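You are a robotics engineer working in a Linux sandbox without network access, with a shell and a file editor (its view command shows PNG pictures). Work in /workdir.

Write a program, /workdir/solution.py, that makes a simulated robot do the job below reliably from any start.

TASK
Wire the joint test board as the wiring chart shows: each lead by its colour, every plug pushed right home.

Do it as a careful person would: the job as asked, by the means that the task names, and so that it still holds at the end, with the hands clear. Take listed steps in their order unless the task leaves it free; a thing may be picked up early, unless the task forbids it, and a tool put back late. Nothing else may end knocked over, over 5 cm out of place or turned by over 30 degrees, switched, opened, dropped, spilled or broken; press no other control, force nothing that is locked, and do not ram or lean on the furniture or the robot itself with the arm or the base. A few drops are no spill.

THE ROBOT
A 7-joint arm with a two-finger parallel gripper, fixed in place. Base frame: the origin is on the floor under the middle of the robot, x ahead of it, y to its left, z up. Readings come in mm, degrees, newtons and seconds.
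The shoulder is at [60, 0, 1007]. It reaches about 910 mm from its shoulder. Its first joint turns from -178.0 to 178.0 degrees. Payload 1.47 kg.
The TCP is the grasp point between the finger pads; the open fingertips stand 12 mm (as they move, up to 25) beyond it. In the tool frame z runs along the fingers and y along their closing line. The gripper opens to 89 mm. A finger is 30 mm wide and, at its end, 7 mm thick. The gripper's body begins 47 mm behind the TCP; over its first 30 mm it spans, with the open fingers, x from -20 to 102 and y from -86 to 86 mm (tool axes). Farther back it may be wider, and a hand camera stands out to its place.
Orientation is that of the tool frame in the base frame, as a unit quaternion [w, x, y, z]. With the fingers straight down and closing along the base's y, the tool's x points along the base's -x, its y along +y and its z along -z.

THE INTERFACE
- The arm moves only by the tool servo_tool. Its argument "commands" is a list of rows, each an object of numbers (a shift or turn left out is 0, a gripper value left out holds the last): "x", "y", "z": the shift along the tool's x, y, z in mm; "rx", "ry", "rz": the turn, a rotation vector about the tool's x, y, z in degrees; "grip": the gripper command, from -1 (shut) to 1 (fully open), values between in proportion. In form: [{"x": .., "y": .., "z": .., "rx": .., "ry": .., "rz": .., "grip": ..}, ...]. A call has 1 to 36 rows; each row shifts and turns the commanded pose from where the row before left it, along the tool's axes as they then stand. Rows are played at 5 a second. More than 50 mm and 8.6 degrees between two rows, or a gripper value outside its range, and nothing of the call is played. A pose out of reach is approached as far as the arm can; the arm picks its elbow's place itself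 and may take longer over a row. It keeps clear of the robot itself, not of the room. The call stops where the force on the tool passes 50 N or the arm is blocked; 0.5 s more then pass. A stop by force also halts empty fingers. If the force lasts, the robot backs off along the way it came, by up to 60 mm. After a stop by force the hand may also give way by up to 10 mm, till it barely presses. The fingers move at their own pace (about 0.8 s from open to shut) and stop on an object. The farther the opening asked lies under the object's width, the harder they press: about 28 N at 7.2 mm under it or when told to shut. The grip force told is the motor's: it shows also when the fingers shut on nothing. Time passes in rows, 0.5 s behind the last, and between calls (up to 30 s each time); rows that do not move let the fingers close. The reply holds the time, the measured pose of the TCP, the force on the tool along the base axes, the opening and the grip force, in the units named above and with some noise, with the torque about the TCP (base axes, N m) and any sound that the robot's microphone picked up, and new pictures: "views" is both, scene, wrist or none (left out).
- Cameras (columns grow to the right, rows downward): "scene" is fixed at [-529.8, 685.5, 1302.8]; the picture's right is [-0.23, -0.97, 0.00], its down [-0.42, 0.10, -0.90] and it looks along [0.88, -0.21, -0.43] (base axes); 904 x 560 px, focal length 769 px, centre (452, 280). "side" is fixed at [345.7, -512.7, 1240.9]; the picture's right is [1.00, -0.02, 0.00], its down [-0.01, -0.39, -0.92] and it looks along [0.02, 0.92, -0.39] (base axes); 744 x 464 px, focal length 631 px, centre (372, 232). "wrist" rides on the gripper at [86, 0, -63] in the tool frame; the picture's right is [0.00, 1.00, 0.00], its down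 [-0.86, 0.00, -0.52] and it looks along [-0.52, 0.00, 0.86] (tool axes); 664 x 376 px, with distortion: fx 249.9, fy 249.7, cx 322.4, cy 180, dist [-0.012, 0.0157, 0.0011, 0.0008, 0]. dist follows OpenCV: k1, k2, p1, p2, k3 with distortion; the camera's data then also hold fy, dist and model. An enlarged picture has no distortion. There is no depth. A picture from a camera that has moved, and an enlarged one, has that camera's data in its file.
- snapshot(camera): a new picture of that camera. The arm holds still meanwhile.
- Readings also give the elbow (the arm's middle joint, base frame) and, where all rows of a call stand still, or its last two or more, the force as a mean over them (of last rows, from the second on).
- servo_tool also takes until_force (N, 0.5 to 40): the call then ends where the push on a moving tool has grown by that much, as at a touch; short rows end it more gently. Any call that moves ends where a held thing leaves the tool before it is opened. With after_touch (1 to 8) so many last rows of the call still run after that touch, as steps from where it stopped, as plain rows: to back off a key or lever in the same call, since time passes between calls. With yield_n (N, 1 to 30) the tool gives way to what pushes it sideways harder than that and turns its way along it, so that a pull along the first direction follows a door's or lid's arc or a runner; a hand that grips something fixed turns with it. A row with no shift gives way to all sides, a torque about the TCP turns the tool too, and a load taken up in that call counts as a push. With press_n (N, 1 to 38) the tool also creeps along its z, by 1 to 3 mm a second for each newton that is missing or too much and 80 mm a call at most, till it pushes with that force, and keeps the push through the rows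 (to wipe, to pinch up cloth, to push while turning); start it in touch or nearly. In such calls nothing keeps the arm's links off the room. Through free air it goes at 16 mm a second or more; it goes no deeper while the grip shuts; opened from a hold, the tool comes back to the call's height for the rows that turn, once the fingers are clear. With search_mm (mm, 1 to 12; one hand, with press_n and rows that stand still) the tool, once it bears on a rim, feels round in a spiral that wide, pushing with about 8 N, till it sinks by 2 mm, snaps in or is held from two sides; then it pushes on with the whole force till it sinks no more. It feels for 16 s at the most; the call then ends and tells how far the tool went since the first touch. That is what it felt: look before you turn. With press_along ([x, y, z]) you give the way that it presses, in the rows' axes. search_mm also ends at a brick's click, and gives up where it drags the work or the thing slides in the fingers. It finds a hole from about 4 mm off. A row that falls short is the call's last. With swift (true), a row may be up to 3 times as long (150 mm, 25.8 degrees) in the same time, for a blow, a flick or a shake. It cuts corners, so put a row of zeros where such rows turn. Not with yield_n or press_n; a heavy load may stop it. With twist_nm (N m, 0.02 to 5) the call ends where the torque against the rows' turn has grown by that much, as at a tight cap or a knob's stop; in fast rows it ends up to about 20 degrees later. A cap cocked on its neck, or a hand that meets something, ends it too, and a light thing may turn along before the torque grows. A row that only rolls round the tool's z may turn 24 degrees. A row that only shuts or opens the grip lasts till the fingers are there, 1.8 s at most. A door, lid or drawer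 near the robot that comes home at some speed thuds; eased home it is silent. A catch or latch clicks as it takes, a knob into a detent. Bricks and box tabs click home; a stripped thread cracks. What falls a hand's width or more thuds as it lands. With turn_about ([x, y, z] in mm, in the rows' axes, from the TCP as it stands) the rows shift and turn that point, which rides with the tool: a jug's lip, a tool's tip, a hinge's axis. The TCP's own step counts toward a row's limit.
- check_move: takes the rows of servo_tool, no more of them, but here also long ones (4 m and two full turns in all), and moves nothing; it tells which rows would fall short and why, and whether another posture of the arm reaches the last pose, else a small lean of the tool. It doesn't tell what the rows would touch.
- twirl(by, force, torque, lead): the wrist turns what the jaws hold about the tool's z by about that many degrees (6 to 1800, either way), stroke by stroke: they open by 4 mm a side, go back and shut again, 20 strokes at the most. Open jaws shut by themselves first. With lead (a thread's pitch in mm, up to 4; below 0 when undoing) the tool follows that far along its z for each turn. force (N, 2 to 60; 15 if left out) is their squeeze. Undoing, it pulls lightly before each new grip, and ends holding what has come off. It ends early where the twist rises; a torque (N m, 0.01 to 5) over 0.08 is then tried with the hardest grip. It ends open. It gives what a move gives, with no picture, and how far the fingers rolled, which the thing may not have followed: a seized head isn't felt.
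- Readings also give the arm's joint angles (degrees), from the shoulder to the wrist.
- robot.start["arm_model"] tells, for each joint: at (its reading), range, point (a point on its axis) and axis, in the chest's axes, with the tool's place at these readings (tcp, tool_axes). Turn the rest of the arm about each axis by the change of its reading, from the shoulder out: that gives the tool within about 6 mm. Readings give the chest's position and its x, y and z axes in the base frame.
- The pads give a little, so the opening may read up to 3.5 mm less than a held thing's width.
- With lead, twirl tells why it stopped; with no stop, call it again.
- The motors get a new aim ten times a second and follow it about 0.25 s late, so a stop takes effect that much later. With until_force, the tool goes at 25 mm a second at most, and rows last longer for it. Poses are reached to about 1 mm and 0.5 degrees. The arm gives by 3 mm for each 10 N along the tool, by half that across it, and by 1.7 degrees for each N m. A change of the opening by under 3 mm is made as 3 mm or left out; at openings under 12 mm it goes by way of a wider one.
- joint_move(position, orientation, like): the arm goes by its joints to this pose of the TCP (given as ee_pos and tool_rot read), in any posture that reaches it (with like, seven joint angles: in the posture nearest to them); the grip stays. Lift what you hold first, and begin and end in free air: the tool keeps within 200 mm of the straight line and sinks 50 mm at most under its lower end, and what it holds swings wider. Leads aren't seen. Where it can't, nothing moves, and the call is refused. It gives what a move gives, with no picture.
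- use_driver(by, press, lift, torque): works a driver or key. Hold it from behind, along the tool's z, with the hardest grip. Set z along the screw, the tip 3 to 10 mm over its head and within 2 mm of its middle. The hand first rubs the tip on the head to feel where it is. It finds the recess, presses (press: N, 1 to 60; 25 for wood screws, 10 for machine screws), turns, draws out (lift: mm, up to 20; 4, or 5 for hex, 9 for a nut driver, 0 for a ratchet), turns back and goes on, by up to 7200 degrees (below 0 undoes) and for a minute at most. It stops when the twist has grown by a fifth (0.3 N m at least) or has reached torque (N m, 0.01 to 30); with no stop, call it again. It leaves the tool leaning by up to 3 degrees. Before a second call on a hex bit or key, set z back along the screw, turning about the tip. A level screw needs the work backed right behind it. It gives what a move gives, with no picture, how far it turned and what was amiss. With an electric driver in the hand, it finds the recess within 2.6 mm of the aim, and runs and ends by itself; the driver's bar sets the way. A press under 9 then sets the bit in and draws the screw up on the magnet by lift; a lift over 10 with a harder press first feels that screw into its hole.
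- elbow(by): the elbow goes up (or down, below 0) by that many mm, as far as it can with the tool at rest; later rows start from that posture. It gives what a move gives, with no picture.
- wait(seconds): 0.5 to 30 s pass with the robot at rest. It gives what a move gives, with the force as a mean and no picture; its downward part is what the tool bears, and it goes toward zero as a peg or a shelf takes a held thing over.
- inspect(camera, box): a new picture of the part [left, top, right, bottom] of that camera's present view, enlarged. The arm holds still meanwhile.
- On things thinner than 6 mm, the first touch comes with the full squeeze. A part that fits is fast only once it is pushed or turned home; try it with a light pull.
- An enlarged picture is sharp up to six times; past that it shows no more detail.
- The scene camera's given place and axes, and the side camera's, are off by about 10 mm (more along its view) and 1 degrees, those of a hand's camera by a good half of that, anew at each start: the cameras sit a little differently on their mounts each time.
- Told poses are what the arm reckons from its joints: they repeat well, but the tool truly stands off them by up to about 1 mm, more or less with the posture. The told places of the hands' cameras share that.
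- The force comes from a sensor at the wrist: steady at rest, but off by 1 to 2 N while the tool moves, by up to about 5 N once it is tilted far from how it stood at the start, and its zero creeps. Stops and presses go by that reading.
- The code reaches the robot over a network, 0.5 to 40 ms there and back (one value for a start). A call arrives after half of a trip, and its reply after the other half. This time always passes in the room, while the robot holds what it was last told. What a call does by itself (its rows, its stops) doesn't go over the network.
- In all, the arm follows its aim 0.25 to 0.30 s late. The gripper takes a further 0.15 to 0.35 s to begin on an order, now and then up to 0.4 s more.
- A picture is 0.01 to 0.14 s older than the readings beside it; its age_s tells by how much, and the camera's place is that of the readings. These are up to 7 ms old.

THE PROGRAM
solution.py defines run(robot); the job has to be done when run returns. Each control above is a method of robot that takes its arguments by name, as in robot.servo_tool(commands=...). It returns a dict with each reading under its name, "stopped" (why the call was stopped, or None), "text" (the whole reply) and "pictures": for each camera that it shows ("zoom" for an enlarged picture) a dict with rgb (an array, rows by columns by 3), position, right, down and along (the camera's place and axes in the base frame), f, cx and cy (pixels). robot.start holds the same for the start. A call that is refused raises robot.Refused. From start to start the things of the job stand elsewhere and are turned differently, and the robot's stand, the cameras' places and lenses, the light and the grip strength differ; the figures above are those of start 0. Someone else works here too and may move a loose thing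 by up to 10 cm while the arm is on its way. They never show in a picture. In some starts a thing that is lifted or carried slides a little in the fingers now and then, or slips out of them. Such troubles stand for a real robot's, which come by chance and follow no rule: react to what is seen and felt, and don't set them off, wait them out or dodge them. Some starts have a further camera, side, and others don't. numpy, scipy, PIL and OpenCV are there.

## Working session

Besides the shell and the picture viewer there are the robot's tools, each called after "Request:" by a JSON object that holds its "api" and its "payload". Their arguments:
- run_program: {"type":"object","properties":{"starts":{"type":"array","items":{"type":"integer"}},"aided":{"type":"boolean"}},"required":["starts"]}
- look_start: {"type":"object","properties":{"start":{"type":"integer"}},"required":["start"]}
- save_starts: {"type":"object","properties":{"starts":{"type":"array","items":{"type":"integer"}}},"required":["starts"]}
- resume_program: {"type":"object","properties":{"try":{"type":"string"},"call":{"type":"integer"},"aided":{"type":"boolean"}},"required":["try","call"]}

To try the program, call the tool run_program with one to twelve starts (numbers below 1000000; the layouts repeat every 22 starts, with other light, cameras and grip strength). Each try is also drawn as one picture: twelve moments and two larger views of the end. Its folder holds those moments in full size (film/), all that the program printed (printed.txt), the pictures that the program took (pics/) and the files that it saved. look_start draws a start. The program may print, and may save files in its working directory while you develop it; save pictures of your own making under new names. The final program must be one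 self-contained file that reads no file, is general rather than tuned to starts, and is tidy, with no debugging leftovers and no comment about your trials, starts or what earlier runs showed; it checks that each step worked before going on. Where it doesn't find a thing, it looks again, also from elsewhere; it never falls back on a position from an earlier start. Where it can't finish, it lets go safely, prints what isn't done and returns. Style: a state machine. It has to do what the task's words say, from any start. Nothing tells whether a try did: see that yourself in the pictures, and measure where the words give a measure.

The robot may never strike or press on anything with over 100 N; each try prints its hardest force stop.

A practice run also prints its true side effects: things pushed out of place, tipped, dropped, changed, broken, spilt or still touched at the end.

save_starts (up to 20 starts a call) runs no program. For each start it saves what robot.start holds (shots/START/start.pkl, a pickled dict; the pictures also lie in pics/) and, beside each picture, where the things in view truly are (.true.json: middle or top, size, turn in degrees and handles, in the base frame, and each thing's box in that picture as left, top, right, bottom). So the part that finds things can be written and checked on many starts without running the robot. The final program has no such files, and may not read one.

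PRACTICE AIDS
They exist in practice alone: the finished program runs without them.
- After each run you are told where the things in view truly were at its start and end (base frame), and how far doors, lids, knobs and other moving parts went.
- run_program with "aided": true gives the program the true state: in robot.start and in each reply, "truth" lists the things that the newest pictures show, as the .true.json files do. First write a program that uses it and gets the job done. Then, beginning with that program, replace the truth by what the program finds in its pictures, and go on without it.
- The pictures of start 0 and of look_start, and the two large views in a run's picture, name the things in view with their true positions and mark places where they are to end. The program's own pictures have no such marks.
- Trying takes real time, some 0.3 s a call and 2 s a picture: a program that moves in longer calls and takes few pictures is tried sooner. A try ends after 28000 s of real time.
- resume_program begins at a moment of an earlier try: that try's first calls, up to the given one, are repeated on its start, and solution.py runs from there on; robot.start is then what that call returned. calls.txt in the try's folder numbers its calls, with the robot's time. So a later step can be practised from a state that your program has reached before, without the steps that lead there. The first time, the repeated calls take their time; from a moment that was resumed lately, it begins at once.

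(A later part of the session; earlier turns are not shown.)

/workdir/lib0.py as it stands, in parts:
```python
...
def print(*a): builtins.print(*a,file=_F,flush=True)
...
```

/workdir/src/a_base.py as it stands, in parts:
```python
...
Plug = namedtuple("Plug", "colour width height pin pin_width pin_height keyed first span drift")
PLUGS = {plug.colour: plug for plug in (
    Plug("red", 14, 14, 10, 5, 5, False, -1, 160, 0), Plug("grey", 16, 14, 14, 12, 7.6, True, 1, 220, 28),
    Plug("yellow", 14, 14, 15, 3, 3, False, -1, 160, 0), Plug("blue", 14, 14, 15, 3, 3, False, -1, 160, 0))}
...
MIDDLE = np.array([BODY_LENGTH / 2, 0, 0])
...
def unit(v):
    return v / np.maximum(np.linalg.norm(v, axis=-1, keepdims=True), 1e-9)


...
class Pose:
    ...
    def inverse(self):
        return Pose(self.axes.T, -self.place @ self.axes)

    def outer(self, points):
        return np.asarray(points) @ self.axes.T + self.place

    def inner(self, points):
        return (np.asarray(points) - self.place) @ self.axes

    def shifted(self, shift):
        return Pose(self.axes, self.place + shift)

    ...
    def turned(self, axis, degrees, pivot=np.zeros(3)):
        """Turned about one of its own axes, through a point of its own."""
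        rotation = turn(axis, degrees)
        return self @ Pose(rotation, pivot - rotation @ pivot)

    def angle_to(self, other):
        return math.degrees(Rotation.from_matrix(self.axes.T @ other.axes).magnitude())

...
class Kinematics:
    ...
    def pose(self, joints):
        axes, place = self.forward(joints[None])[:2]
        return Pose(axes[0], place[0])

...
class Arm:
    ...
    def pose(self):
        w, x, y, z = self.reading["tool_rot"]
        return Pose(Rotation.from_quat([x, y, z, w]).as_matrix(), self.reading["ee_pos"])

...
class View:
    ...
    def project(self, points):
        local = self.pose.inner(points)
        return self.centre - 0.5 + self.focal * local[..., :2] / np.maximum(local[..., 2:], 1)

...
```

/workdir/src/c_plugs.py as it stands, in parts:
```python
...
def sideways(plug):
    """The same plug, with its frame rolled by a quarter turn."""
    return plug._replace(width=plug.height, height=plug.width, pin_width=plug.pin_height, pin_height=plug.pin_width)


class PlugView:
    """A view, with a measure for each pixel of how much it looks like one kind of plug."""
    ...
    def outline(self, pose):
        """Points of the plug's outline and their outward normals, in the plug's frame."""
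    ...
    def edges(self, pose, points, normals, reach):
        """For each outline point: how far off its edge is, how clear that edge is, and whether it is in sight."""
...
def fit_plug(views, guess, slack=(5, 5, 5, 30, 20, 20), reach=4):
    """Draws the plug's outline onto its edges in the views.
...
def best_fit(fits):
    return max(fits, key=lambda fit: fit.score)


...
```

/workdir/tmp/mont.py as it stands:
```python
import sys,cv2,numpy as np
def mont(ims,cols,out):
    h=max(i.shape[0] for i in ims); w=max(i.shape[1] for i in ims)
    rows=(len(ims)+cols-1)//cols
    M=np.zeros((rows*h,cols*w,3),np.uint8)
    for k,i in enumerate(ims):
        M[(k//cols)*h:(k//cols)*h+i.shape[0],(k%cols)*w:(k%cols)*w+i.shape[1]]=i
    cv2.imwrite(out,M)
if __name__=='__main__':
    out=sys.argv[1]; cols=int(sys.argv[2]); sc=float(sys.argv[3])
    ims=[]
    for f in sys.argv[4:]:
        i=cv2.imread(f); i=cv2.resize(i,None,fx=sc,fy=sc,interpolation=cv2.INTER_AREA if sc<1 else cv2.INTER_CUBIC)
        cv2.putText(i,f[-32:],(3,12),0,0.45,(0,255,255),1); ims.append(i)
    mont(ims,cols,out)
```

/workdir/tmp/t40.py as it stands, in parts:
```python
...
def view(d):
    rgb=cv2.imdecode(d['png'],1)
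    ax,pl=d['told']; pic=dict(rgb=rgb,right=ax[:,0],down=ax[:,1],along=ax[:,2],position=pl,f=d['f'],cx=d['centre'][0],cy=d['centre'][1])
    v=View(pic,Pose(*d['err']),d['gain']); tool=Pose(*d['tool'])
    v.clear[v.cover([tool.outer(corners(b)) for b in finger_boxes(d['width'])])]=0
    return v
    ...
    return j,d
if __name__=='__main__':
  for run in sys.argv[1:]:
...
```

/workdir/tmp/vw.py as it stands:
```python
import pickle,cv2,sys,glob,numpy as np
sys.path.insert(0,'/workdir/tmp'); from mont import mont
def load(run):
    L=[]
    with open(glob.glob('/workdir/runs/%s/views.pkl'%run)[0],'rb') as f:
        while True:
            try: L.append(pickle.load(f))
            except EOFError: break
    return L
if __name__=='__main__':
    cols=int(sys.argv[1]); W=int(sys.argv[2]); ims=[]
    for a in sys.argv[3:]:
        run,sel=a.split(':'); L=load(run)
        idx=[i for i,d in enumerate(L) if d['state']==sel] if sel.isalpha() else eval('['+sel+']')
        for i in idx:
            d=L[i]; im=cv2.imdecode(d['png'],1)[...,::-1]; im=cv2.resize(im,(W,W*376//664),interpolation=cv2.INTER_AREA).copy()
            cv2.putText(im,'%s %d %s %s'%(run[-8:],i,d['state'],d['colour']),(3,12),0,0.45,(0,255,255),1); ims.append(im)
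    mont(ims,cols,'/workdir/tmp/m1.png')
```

```bash
cd /workdir; grep -nE "^##|look [0-9]|find_plugs|fit_held|plan_grasp|press " runs/034_start91/dbg.txt | awk -F: '$1>165 && $1<520' | grep -v "## choose" | cut -c1-190 | sed -E 's/J \[[^]]*\]//; s/the tool went since the first touch//; s/stopped in row.*//' | head -90
```

```text
172:## find grey DRIVE ENCODER 264.4
177:    look 24 460
179:    look 25 460
180:   > find_plugs ['0.91 [217, 180, 9] az-150 lean11 roll2']
181:   > plan_grasp None
182:## unplug grey DRIVE ENCODER 274.3
183:   > plan_grasp cost 0 w16 [-1, 49, 67] az119 lean90 roll29 theta 28 depth 6.0
195:## lay_tail grey JOINT ENCODER 306.2
202:## carry grey JOINT ENCODER 333.3
206:    look 26 None
208:## insert grey JOINT ENCODER 338.9
210:    look 27 76
211:   > fit_held 0.81 theta 37 from 28 tip moved [ 2.1 -0.   3.1]
213:    #168 press 354.6 [0, 40, 96] az90 t55  F1 w 16.0 [': [1.3, 0.3, -3.1]', '
214:    #169 press 357.6 [0, 49, 82] az90 t52  F27 w 16.0  []
216:## carry grey JOINT ENCODER 360.5
219:    look 28 None
221:## insert grey JOINT ENCODER 363.7
223:    look 29 76
224:   > fit_held 0.73 theta 36 from 37 tip moved [-2.4  0.  -2.7]
226:    #178 press 385.3 [-9, 35, 86] az92 t52  F8 w 16.0 [': [-9.5, 0.6, -0.7]'] []
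227:    #179 press 388.2 [-10, 38, 82] az91 t52  F31 w 16.0  []
229:## carry grey JOINT ENCODER 391.2
232:    look 30 None
234:## insert grey JOINT ENCODER 394.0
236:    look 31 76
237:   > fit_held 0.68 theta 35 from 36 tip moved [-1.   0.1 -1.9]
239:    #188 press 418.1 [4, 34, 82] az88 t54  F9 w 16.0 [': [-2.8, -9.6, -0.2]'] []
240:    #189 press 421.1 [3, 34, 82] az88 t53  F32 w 16.0  []
242:## carry grey JOINT ENCODER 424.0
245:    look 32 None
247:## insert grey JOINT ENCODER 426.8
249:    look 33 76
250:   > fit_held 0.67 theta 35 from 35 tip moved [ 0.9 -0.6 -0.1]
252:    #198 press 451.8 [7, 47, 82] az91 t53  F7 w 16.0 [': [8.2, -1.2, 0.0]'] []
253:    #199 press 454.7 [7, 47, 82] az91 t53  F31 w 16.0  []
255:## put_back grey JOINT ENCODER 457.7
264:## survey grey JOINT ENCODER 472.9
268:    look 34 750
270:    look 35 420
273:    look 36 420
277:    look 37 420
279:    look 38 420
281:## map_table grey JOINT ENCODER 496.0
284:    look 39 None
286:## find grey JOINT ENCODER 501.2
288:    look 40 460
290:    look 41 460
291:   > find_plugs ['0.94 [288, -38, 21] az95 lean-13 roll-51', '0.89 [205, 20, 10] az-14 lean15 roll176']
292:   > plan_grasp cost 74 w14 [288, -38, 21] az95 lean-13 roll9 theta 20 depth -3.0
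293:   > plan_grasp cost 11 w16 [205, 20, 10] az-14 lean15 roll-4 theta 34 depth 0.0
294:## pick grey JOINT ENCODER 506.2
299:    look 42 120
301:   > plan_grasp cost 18 w16 [204, 20, 9] az-13 lean11 roll-2 theta 34 depth -1.5
304:    look 43 120
306:   > plan_grasp cost 20 w16 [204, 20, 9] az-13 lean11 roll-1 theta 28 depth -3.0
310:## lay_tail grey JOINT ENCODER 530.2
317:## carry grey JOINT ENCODER 559.7
320:    look 44 None
322:## insert grey JOINT ENCODER 564.4
324:    look 45 76
325:   > fit_held 0.88 theta 27 from 28 tip moved [-0.1  0.6  0.4]
327:    #263 press 577.3 [-2, 24, 82] az90 t67  F2 w 16.0 [': [-0.7, -1.4, -13.2]', 'heard: snap', '
334:## find grey DRIVE ENCODER 584.3
339:    look 46 460
341:    look 47 460
342:   > find_plugs []
344:    look 48 540
346:    look 49 540
347:   > find_plugs ['0.80 [152, 36, 17] az-131 lean28 roll-114', '0.62 [8, 56, 78] az44 lean74 roll-136']
348:   > plan_grasp None
349:## unplug grey DRIVE ENCODER 598.9
350:   > plan_grasp cost 0 w16 [-1, 49, 67] az119 lean90 roll29 theta 28 depth 6.0
362:## lay_tail grey JOINT ENCODER 628.8
369:## carry grey JOINT ENCODER 655.2
372:    look 50 None
374:## insert grey JOINT ENCODER 660.0
376:    look 51 76
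377:   > fit_held 0.85 theta 26 from 28 tip moved [0.4 0.3 1.4]
379:    #308 press 671.2 [-2, 31, 83] az90 t65  F2 w 16.0 [': [-0.9, -1.0, -9.6]', 'heard: snap', '
386:## find grey DRIVE ENCODER 678.4
391:    look 52 460
393:    look 53 460
394:   > find_plugs []
396:    look 54 540
398:    look 55 540
399:   > find_plugs ['0.75 [151, 33, 17] az60 lean-11 roll-69', '0.60 [8, 56, 77] az39 lean73 roll-137']
400:   > plan_grasp None
402:    look 56 540
404:    look 57 540
```

```bash
cd /workdir; sed -n 183,215p runs/034_start91/dbg.txt | sed -E 's/J \[[^]]*\]//' | cut -c1-170; cd tmp; python3 vw.py 3 500 034_start91:24,27,29,31,40,45,48,49,55
```

```text
   > plan_grasp cost 0 w16 [-1, 49, 67] az119 lean90 roll29 theta 28 depth 6.0
    #142 grip 279.1 [321, 75, 232] az94 t20  F1 w 32.0  []
    #143 leg 281.0 [214, 46, 240] az78 t23  F1 w 32.0  []
    #144 leg 282.6 [106, 17, 239] az73 t46  F2 w 32.0  []
    #145 leg 284.2 [-1, -12, 229] az91 t63  F2 w 32.0  []
    #147 move 290.7 [0, -12, 108] az90 t62  F2 w 32.0  []
    #148 move 293.2 [-1, 32, 84] az90 t62  F1 w 32.0  []
    #149 grip 294.6 [-2, 31, 84] az90 t62  F1 w 16.0  []
    #150 move 300.2 [-1, 31, 115] az90 t62  F2 w 16.0 ['heard: pop'] []
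    #151 leg 302.0 [-1, 32, 136] az75 t53  F2 w 16.0  []
    #152 leg 303.5 [-1, 32, 148] az76 t31  F1 w 16.0  []
    #153 leg 305.1 [-1, 31, 165] az90 t10  F1 w 16.0  []
## lay_tail grey JOINT ENCODER 306.2
   > resting_place [211, -11, 0]
    #155 move 314.6 [-1, 55, 340] az91 t19  F1 w 16.0  []
    #156 move 316.8 [-1, 61, 380] az91 t22  F1 w 16.0  []
    #157 move 322.7 [154, 7, 379] az-16 t-0  F1 w 16.0  []
    #158 move 330.5 [34, 41, 262] az-16 t3  F0 w 16.0  []
    #159 move 333.3 [-15, 55, 190] az-16 t7  F1 w 16.0  []
## carry grey JOINT ENCODER 333.3
    #160 leg 334.9 [-10, 48, 177] az11 t30  F2 w 16.0  []
    #161 leg 336.4 [-5, 42, 163] az52 t52  F2 w 16.0  []
    #162 leg 337.9 [0, 34, 148] az90 t60  F1 w 16.0  []
    look 26 None
   > sight_socket shift [-0.8 -0.  -0. ] swing 0
## insert grey JOINT ENCODER 338.9
    #165 move 341.2 [25, 35, 119] az90 t60  F1 w 16.0  []
    look 27 76
   > fit_held 0.81 theta 37 from 28 tip moved [ 2.1 -0.   3.1]
    #167 move 346.6 [0, 38, 104] az91 t51  F1 w 16.0  []
    #168 press 354.6 [0, 40, 96] az90 t55  F1 w 16.0 ['the tool went since the first touch: [1.3, 0.3, -3.1]', 'stopped in row 4: it sank and bears again, or is held from
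    #169 press 357.6 [0, 49, 82] az90 t52  F27 w 16.0  []
    #170 move 360.5 [0, 43, 95] az90 t50  F1 w 16.0  []
```

View /workdir/tmp/m1.png

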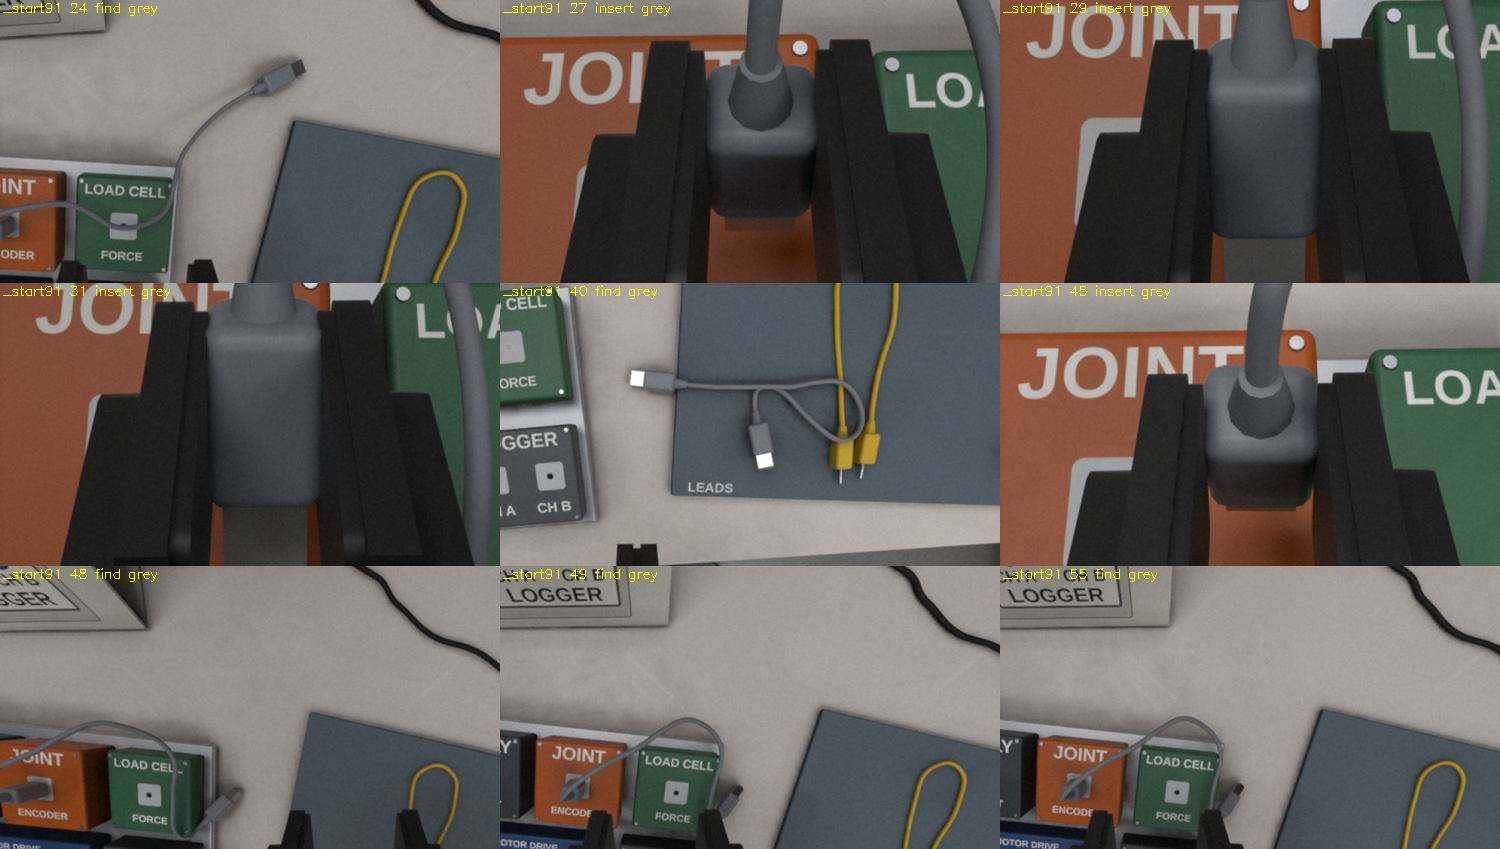

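```bash
cd /workdir/tmp; cat > t42.py <<'E'
from t40 import *
import time
from mont import mont
th=lambda h:np.degrees(np.arcsin(-h.axes[2,0]))
L=load('034_start91'); ims=[]
for i in (27,29,31,33,45):
    d=L[i]; v=view(d); tool=Pose(*d['tool']); plug=Plug(*d['kind']); board=Pose(*d['board']); pv=PlugView(v,plug,board,held=True)
    guess=tool@Pose(*L[27]['held']); side,middle=guess.axes[:,1],guess.outer(MIDDLE); across=unit(np.cross(side,middle-v.pose.place))
    R=[]
    for a in range(-21,57,7):
        fs=[fit_plug([pv],guess.turned(Y,a,MIDDLE).shifted(s*across+o*side),(1.5,2,1.5,1,8,1),2.5) for s in np.linspace(-7.5,7.5,7) for o in(-1.2,1.2)]
        R.append(best_fit(fs))
    print(i,' '.join('%.0f:%.2f'%(th(tool.inverse()@f.pose),f.score) for f in R))
    f=best_fit(R); print('   mid',tool.inner(f.pose.outer(MIDDLE)),'guess',tool.inner(middle))
    im=np.clip(v.rgb*1.6,0,255).astype(np.uint8).copy(); p,_=pv.outline(f.pose)
    for q in v.project(f.pose.outer(p)): cv2.circle(im,tuple(int(x) for x in q),1,(0,255,0),-1)
    ims.append(im[:,170:500])
mont(ims,5,'/workdir/tmp/m1.png')
E
python3 t42.py; cd ..; for r in runs/017_* runs/019_* runs/020_* runs/021_* runs/023_* runs/034_*; do grep -A1 -E "press .*first touch" $r/dbg.txt | grep -v snap\'\, | grep -B1 -E "press [^']*(\['heard: snap'\])? *(\[|\()" | grep press | sed -E "s/J \[[^]]*\]//; s/the tool went since the first touch//; s/stopped in row.*//; s/\[\(.*//" | paste - - | grep -E "F(2[5-9]|3[0-9])" | sed -E "s/#[0-9]+ press [0-9.]+//g; s/ +/ /g; s/^/$(basename $r)/" | cut -c1-150; done
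```

```text
27 15:0.64 18:0.76 21:0.73 21:0.71 37:0.81 40:0.76 42:0.78 59:0.61 63:0.61 76:0.61 76:0.62 76:0.60
   mid [-5. -0. 22.] guess [-5.  0. 22.]
29 7:0.60 20:0.59 20:0.59 31:0.60 36:0.60 43:0.67 49:0.55 57:0.51 64:0.50 72:0.48 80:0.48 87:0.58
   mid [-7. -1. 20.] guess [-5. -0. 22.]
31 -1:0.54 16:0.50 23:0.53 31:0.60 35:0.62 39:0.61 47:0.61 49:0.53 64:0.48 74:0.52 81:0.51 86:0.52
   mid [-9.  0. 19.] guess [-5.  0. 22.]
33 3:0.55 4:0.54 23:0.52 29:0.51 33:0.61 42:0.59 47:0.62 52:0.50 68:0.47 77:0.53 77:0.55 81:0.53
   mid [-2.  0. 27.] guess [-5. -0. 22.]
45 4:0.59 22:0.63 23:0.64 27:0.85 34:0.73 35:0.74 55:0.57 53:0.56 64:0.54 74:0.57 74:0.56 81:0.52
   mid [-1.  1. 29.] guess [-5.  0. 22.]
017_start15 [-75, 31, 86] az136 t67 F6 w 13.9 [': [0.9, -2.4, -3.8]'] 	 [-76, 32, 81] az136 t67 F32 w 13.9 ['heard: snap'] 
017_start2 [-113, -73, 72] az72 t74 F6 w 14.0 [': [-0.4, 0.3, -3.3]'] 	 [-113, -73, 67] az72 t75 F32 w 14.0 ['heard: snap'] 
017_start3 [-51, -79, 67] az89 t87 F2 w 16.0 [': [-3.6, -2.9, -8.6]', '	 [-52, -73, 60] az88 t85 F35 w 16.0 ['heard: snap'] 
019_start34 [-105, -74, 75] az94 t61 F16 w 14.0 [': [-0.7, -1.5, -4.1]'] 	 [-105, -73, 69] az93 t60 F34 w 14.0 ['heard: snap'] 
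019_start40 [-112, -73, 75] az73 t66 F9 w 14.1 [': [-1.8, 0.2, -4.0]'] 	 [-111, -71, 67] az72 t65 F31 w 14.1 ['heard: snap'] 
019_start40 [133, -62, 69] az151 t88 F2 w 14.1 [': [4.0, -5.2, -10.5]', '	 [130, -60, 63] az152 t89 F30 w 14.4 ['heard: snap'] 
020_start32 [-110, -73, 75] az79 t63 F12 w 14.0 [': [-0.4, -3.0, -4.3]'] 	 [-110, -72, 71] az78 t61 F31 w 14.0 ['heard: snap'] 
020_start38 [-52, -82, 75] az89 t56 F11 w 16.0 [': [-1.1, -2.8, -8.8]'] 	 [-53, -80, 70] az89 t56 F31 w 16.0 ['heard: snap'] 
020_start41 [-106, -71, 74] az88 t61 F7 w 14.1 [': [-0.5, -0.4, -4.1]'] 	 [-106, -70, 68] az88 t61 F31 w 14.1 ['heard: snap'] 
020_start42 [-113, -71, 75] az71 t61 F6 w 14.0 [': [-1.0, 1.1, -3.2]'] 	 [-113, -71, 70] az71 t61 F32 w 14.0 ['heard: snap'] 
020_start47 [-105, -72, 75] az90 t60 F11 w 14.0 [': [-0.4, -0.7, -4.0]'] 	 [-106, -71, 69] az89 t61 F30 w 14.0 ['heard: snap'] 
021_start56 [-84, 38, 86] az131 t62 F11 w 14.0 [': [-1.2, 0.5, -3.3]'] 	 [-84, 38, 81] az132 t61 F32 w 14.0 ['heard: snap'] 
023_start72 [-82, 37, 87] az136 t63 F12 w 13.9 [': [-0.2, -1.2, -3.5]'] []	 [-83, 38, 82] az135 t61 F32 w 13.9 ['heard: snap'] []
023_start75 [-75, 44, 87] az163 t61 F8 w 14.0 [': [-0.5, -0.7, -3.8]'] []	 [-76, 45, 79] az164 t61 F34 w 14.0 ['heard: snap'] []
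023_start78 [-108, -75, 69] az88 t69 F5 w 14.0 [': [-4.3, -0.3, -8.4]', '	 [-109, -71, 71] az87 t61 F33 w 14.4 ['heard: snap'] []
023_start78 [-81, 39, 87] az134 t63 F13 w 14.0 [': [0.3, -1.0, -3.5]'] []	 [-82, 40, 82] az134 t62 F30 w 14.0 ['heard: snap'] []
034_start110 [-111, -74, 74] az78 t64 F10 w 14.0 [': [0.5, -2.7, -4.2]'] []	 [-111, -72, 68] az78 t62 F31 w 14.0 ['heard: snap'] []
034_start67 [-2, 27, 86] az90 t62 F1 w 16.0 [': [-1.0, -0.8, -5.6]', '	 [-2, 30, 81] az89 t61 F35 w 16.0 ['heard: snap'] []
034_start70 [-103, -73, 76] az92 t61 F7 w 14.0 [': [0.3, -2.8, -3.7]'] []	 [-104, -72, 72] az92 t61 F32 w 14.0 ['heard: snap'] []
034_start70 [-49, -78, 75] az91 t70 F3 w 16.1 [': [-2.4, -4.1, -7.8]', '	 [-50, -74, 71] az90 t66 F34 w 16.3 ['heard: snap'] []
034_start73 [-78, 41, 87] az151 t63 F15 w 14.0 [': [-0.4, -2.2, -3.9]'] []	 [-79, 42, 81] az151 t60 F30 w 14.0 ['heard: snap'] []
034_start74 [-113, -71, 74] az73 t65 F8 w 13.9 [': [-0.9, 0.7, -3.4]'] []	 [-113, -71, 69] az72 t65 F32 w 13.9 ['heard: snap'] []
034_start91 [0, 40, 96] az90 t55 F1 w 16.0 [': [1.3, 0.3, -3.1]', '	 [0, 49, 82] az90 t52 F27 w 16.0 []
034_start91 [-9, 35, 86] az92 t52 F8 w 16.0 [': [-9.5, 0.6, -0.7]'] []	 [-10, 38, 82] az91 t52 F31 w 16.0 []
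034_start91 [4, 34, 82] az88 t54 F9 w 16.0 [': [-2.8, -9.6, -0.2]'] []	 [3, 34, 82] az88 t53 F32 w 16.0 []
034_start91 [7, 47, 82] az91 t53 F7 w 16.0 [': [8.2, -1.2, 0.0]'] []	 [7, 47, 82] az91 t53 F31 w 16.0 []
```

View /workdir/tmp/m1.png

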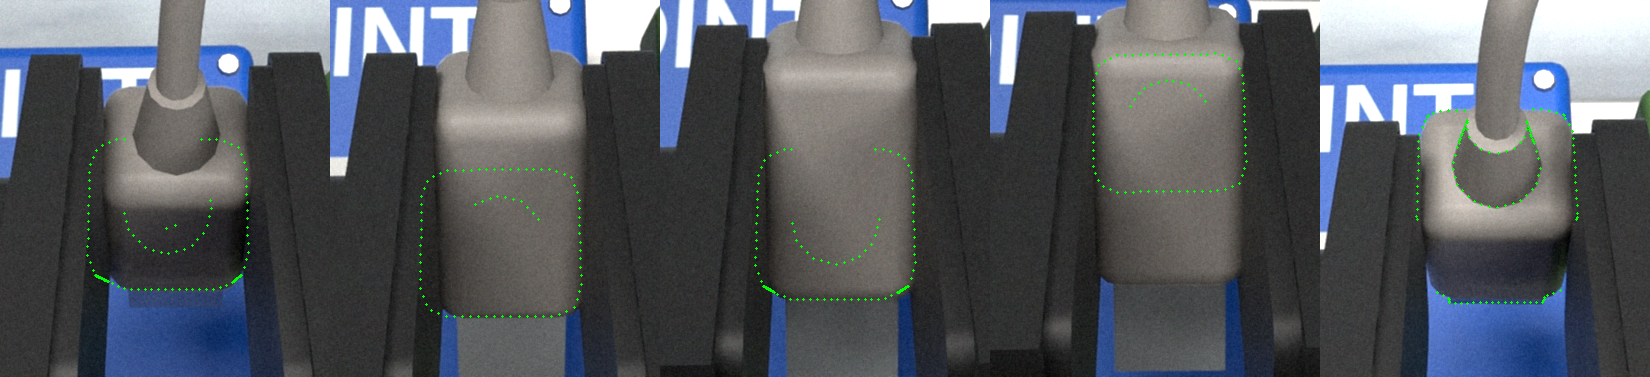

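```bash
cd /workdir/tmp; nproc; cat > t43.py <<'E'
from t40 import *
import os
from multiprocessing import Pool
cv2.setNumThreads(1)
th=lambda h:np.degrees(np.arcsin(-h.axes[2,0]))
def one(a):
    run,i=a; L=load(run); d=L[i]; v=view(d); tool=Pose(*d['tool']); p=d['kind']
    plug=PLUGS[p[0]] if p[1]==PLUGS[p[0]].width else sideways(PLUGS[p[0]])
    pv=PlugView(v,plug,Pose(*d['board']),held=True); guess=tool@Pose(*d['held'])
    side,middle=guess.axes[:,1],guess.outer(MIDDLE); across=unit(np.cross(side,middle-v.pose.place))
    true=None
    if d['truth']:
        t=min(d['truth'],key=lambda t:np.linalg.norm(t['centre']-tool.place)); true=(t['centre'],t.get('tilt'))
    out=[]
    for a in range(-56,15,7):
        for s in np.linspace(-7.5,7.5,7):
            for o in(-1.2,1.2):
                f=fit_plug([pv],guess.turned(Y,a,MIDDLE).shifted(s*across+o*side),(1.5,2,1.5,1,8,1),2.5)
                pts,n=pv.outline(f.pose); miss,st,_=pv.edges(f.pose,pts,n,0.9)
                out.append((a,f.score,th(tool.inverse()@f.pose),f.pose.angle_to(guess),np.linalg.norm(f.pose.outer(MIDDLE)-middle),miss.astype('f2'),st.astype('f2'),f.pose.axes,f.pose.place,pts.astype('f2')))
    return dict(run=run,i=i,colour=p[0],guess=th(tool.inverse()@guess),true=true,fits=out,tool=d['tool'],pin=plug.pin)
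if __name__=='__main__':
    jobs=[]
    for r in sorted(glob.glob('/workdir/runs/0[123]*')):
        run=os.path.basename(r)
        if run[:3] in('017','019','020','021','022','023','034'):
            for d in load(run):
                if d['state']=='insert' and d['span']==76 and (d['colour']=='grey' or run[:3] in('017','019','021')): jobs.append((run,d['n']))
    print(len(jobs))
    with Pool(os.cpu_count()) as P: R=P.map(one,jobs,4)
    pickle.dump(R,open('held.pkl','wb'))
E
OMP_NUM_THREADS=1 OPENBLAS_NUM_THREADS=1 timeout 570 python3 t43.py; ls -la held.pkl
```

```text
2
272ls: cannot access 'held.pkl': No such file or directory
```

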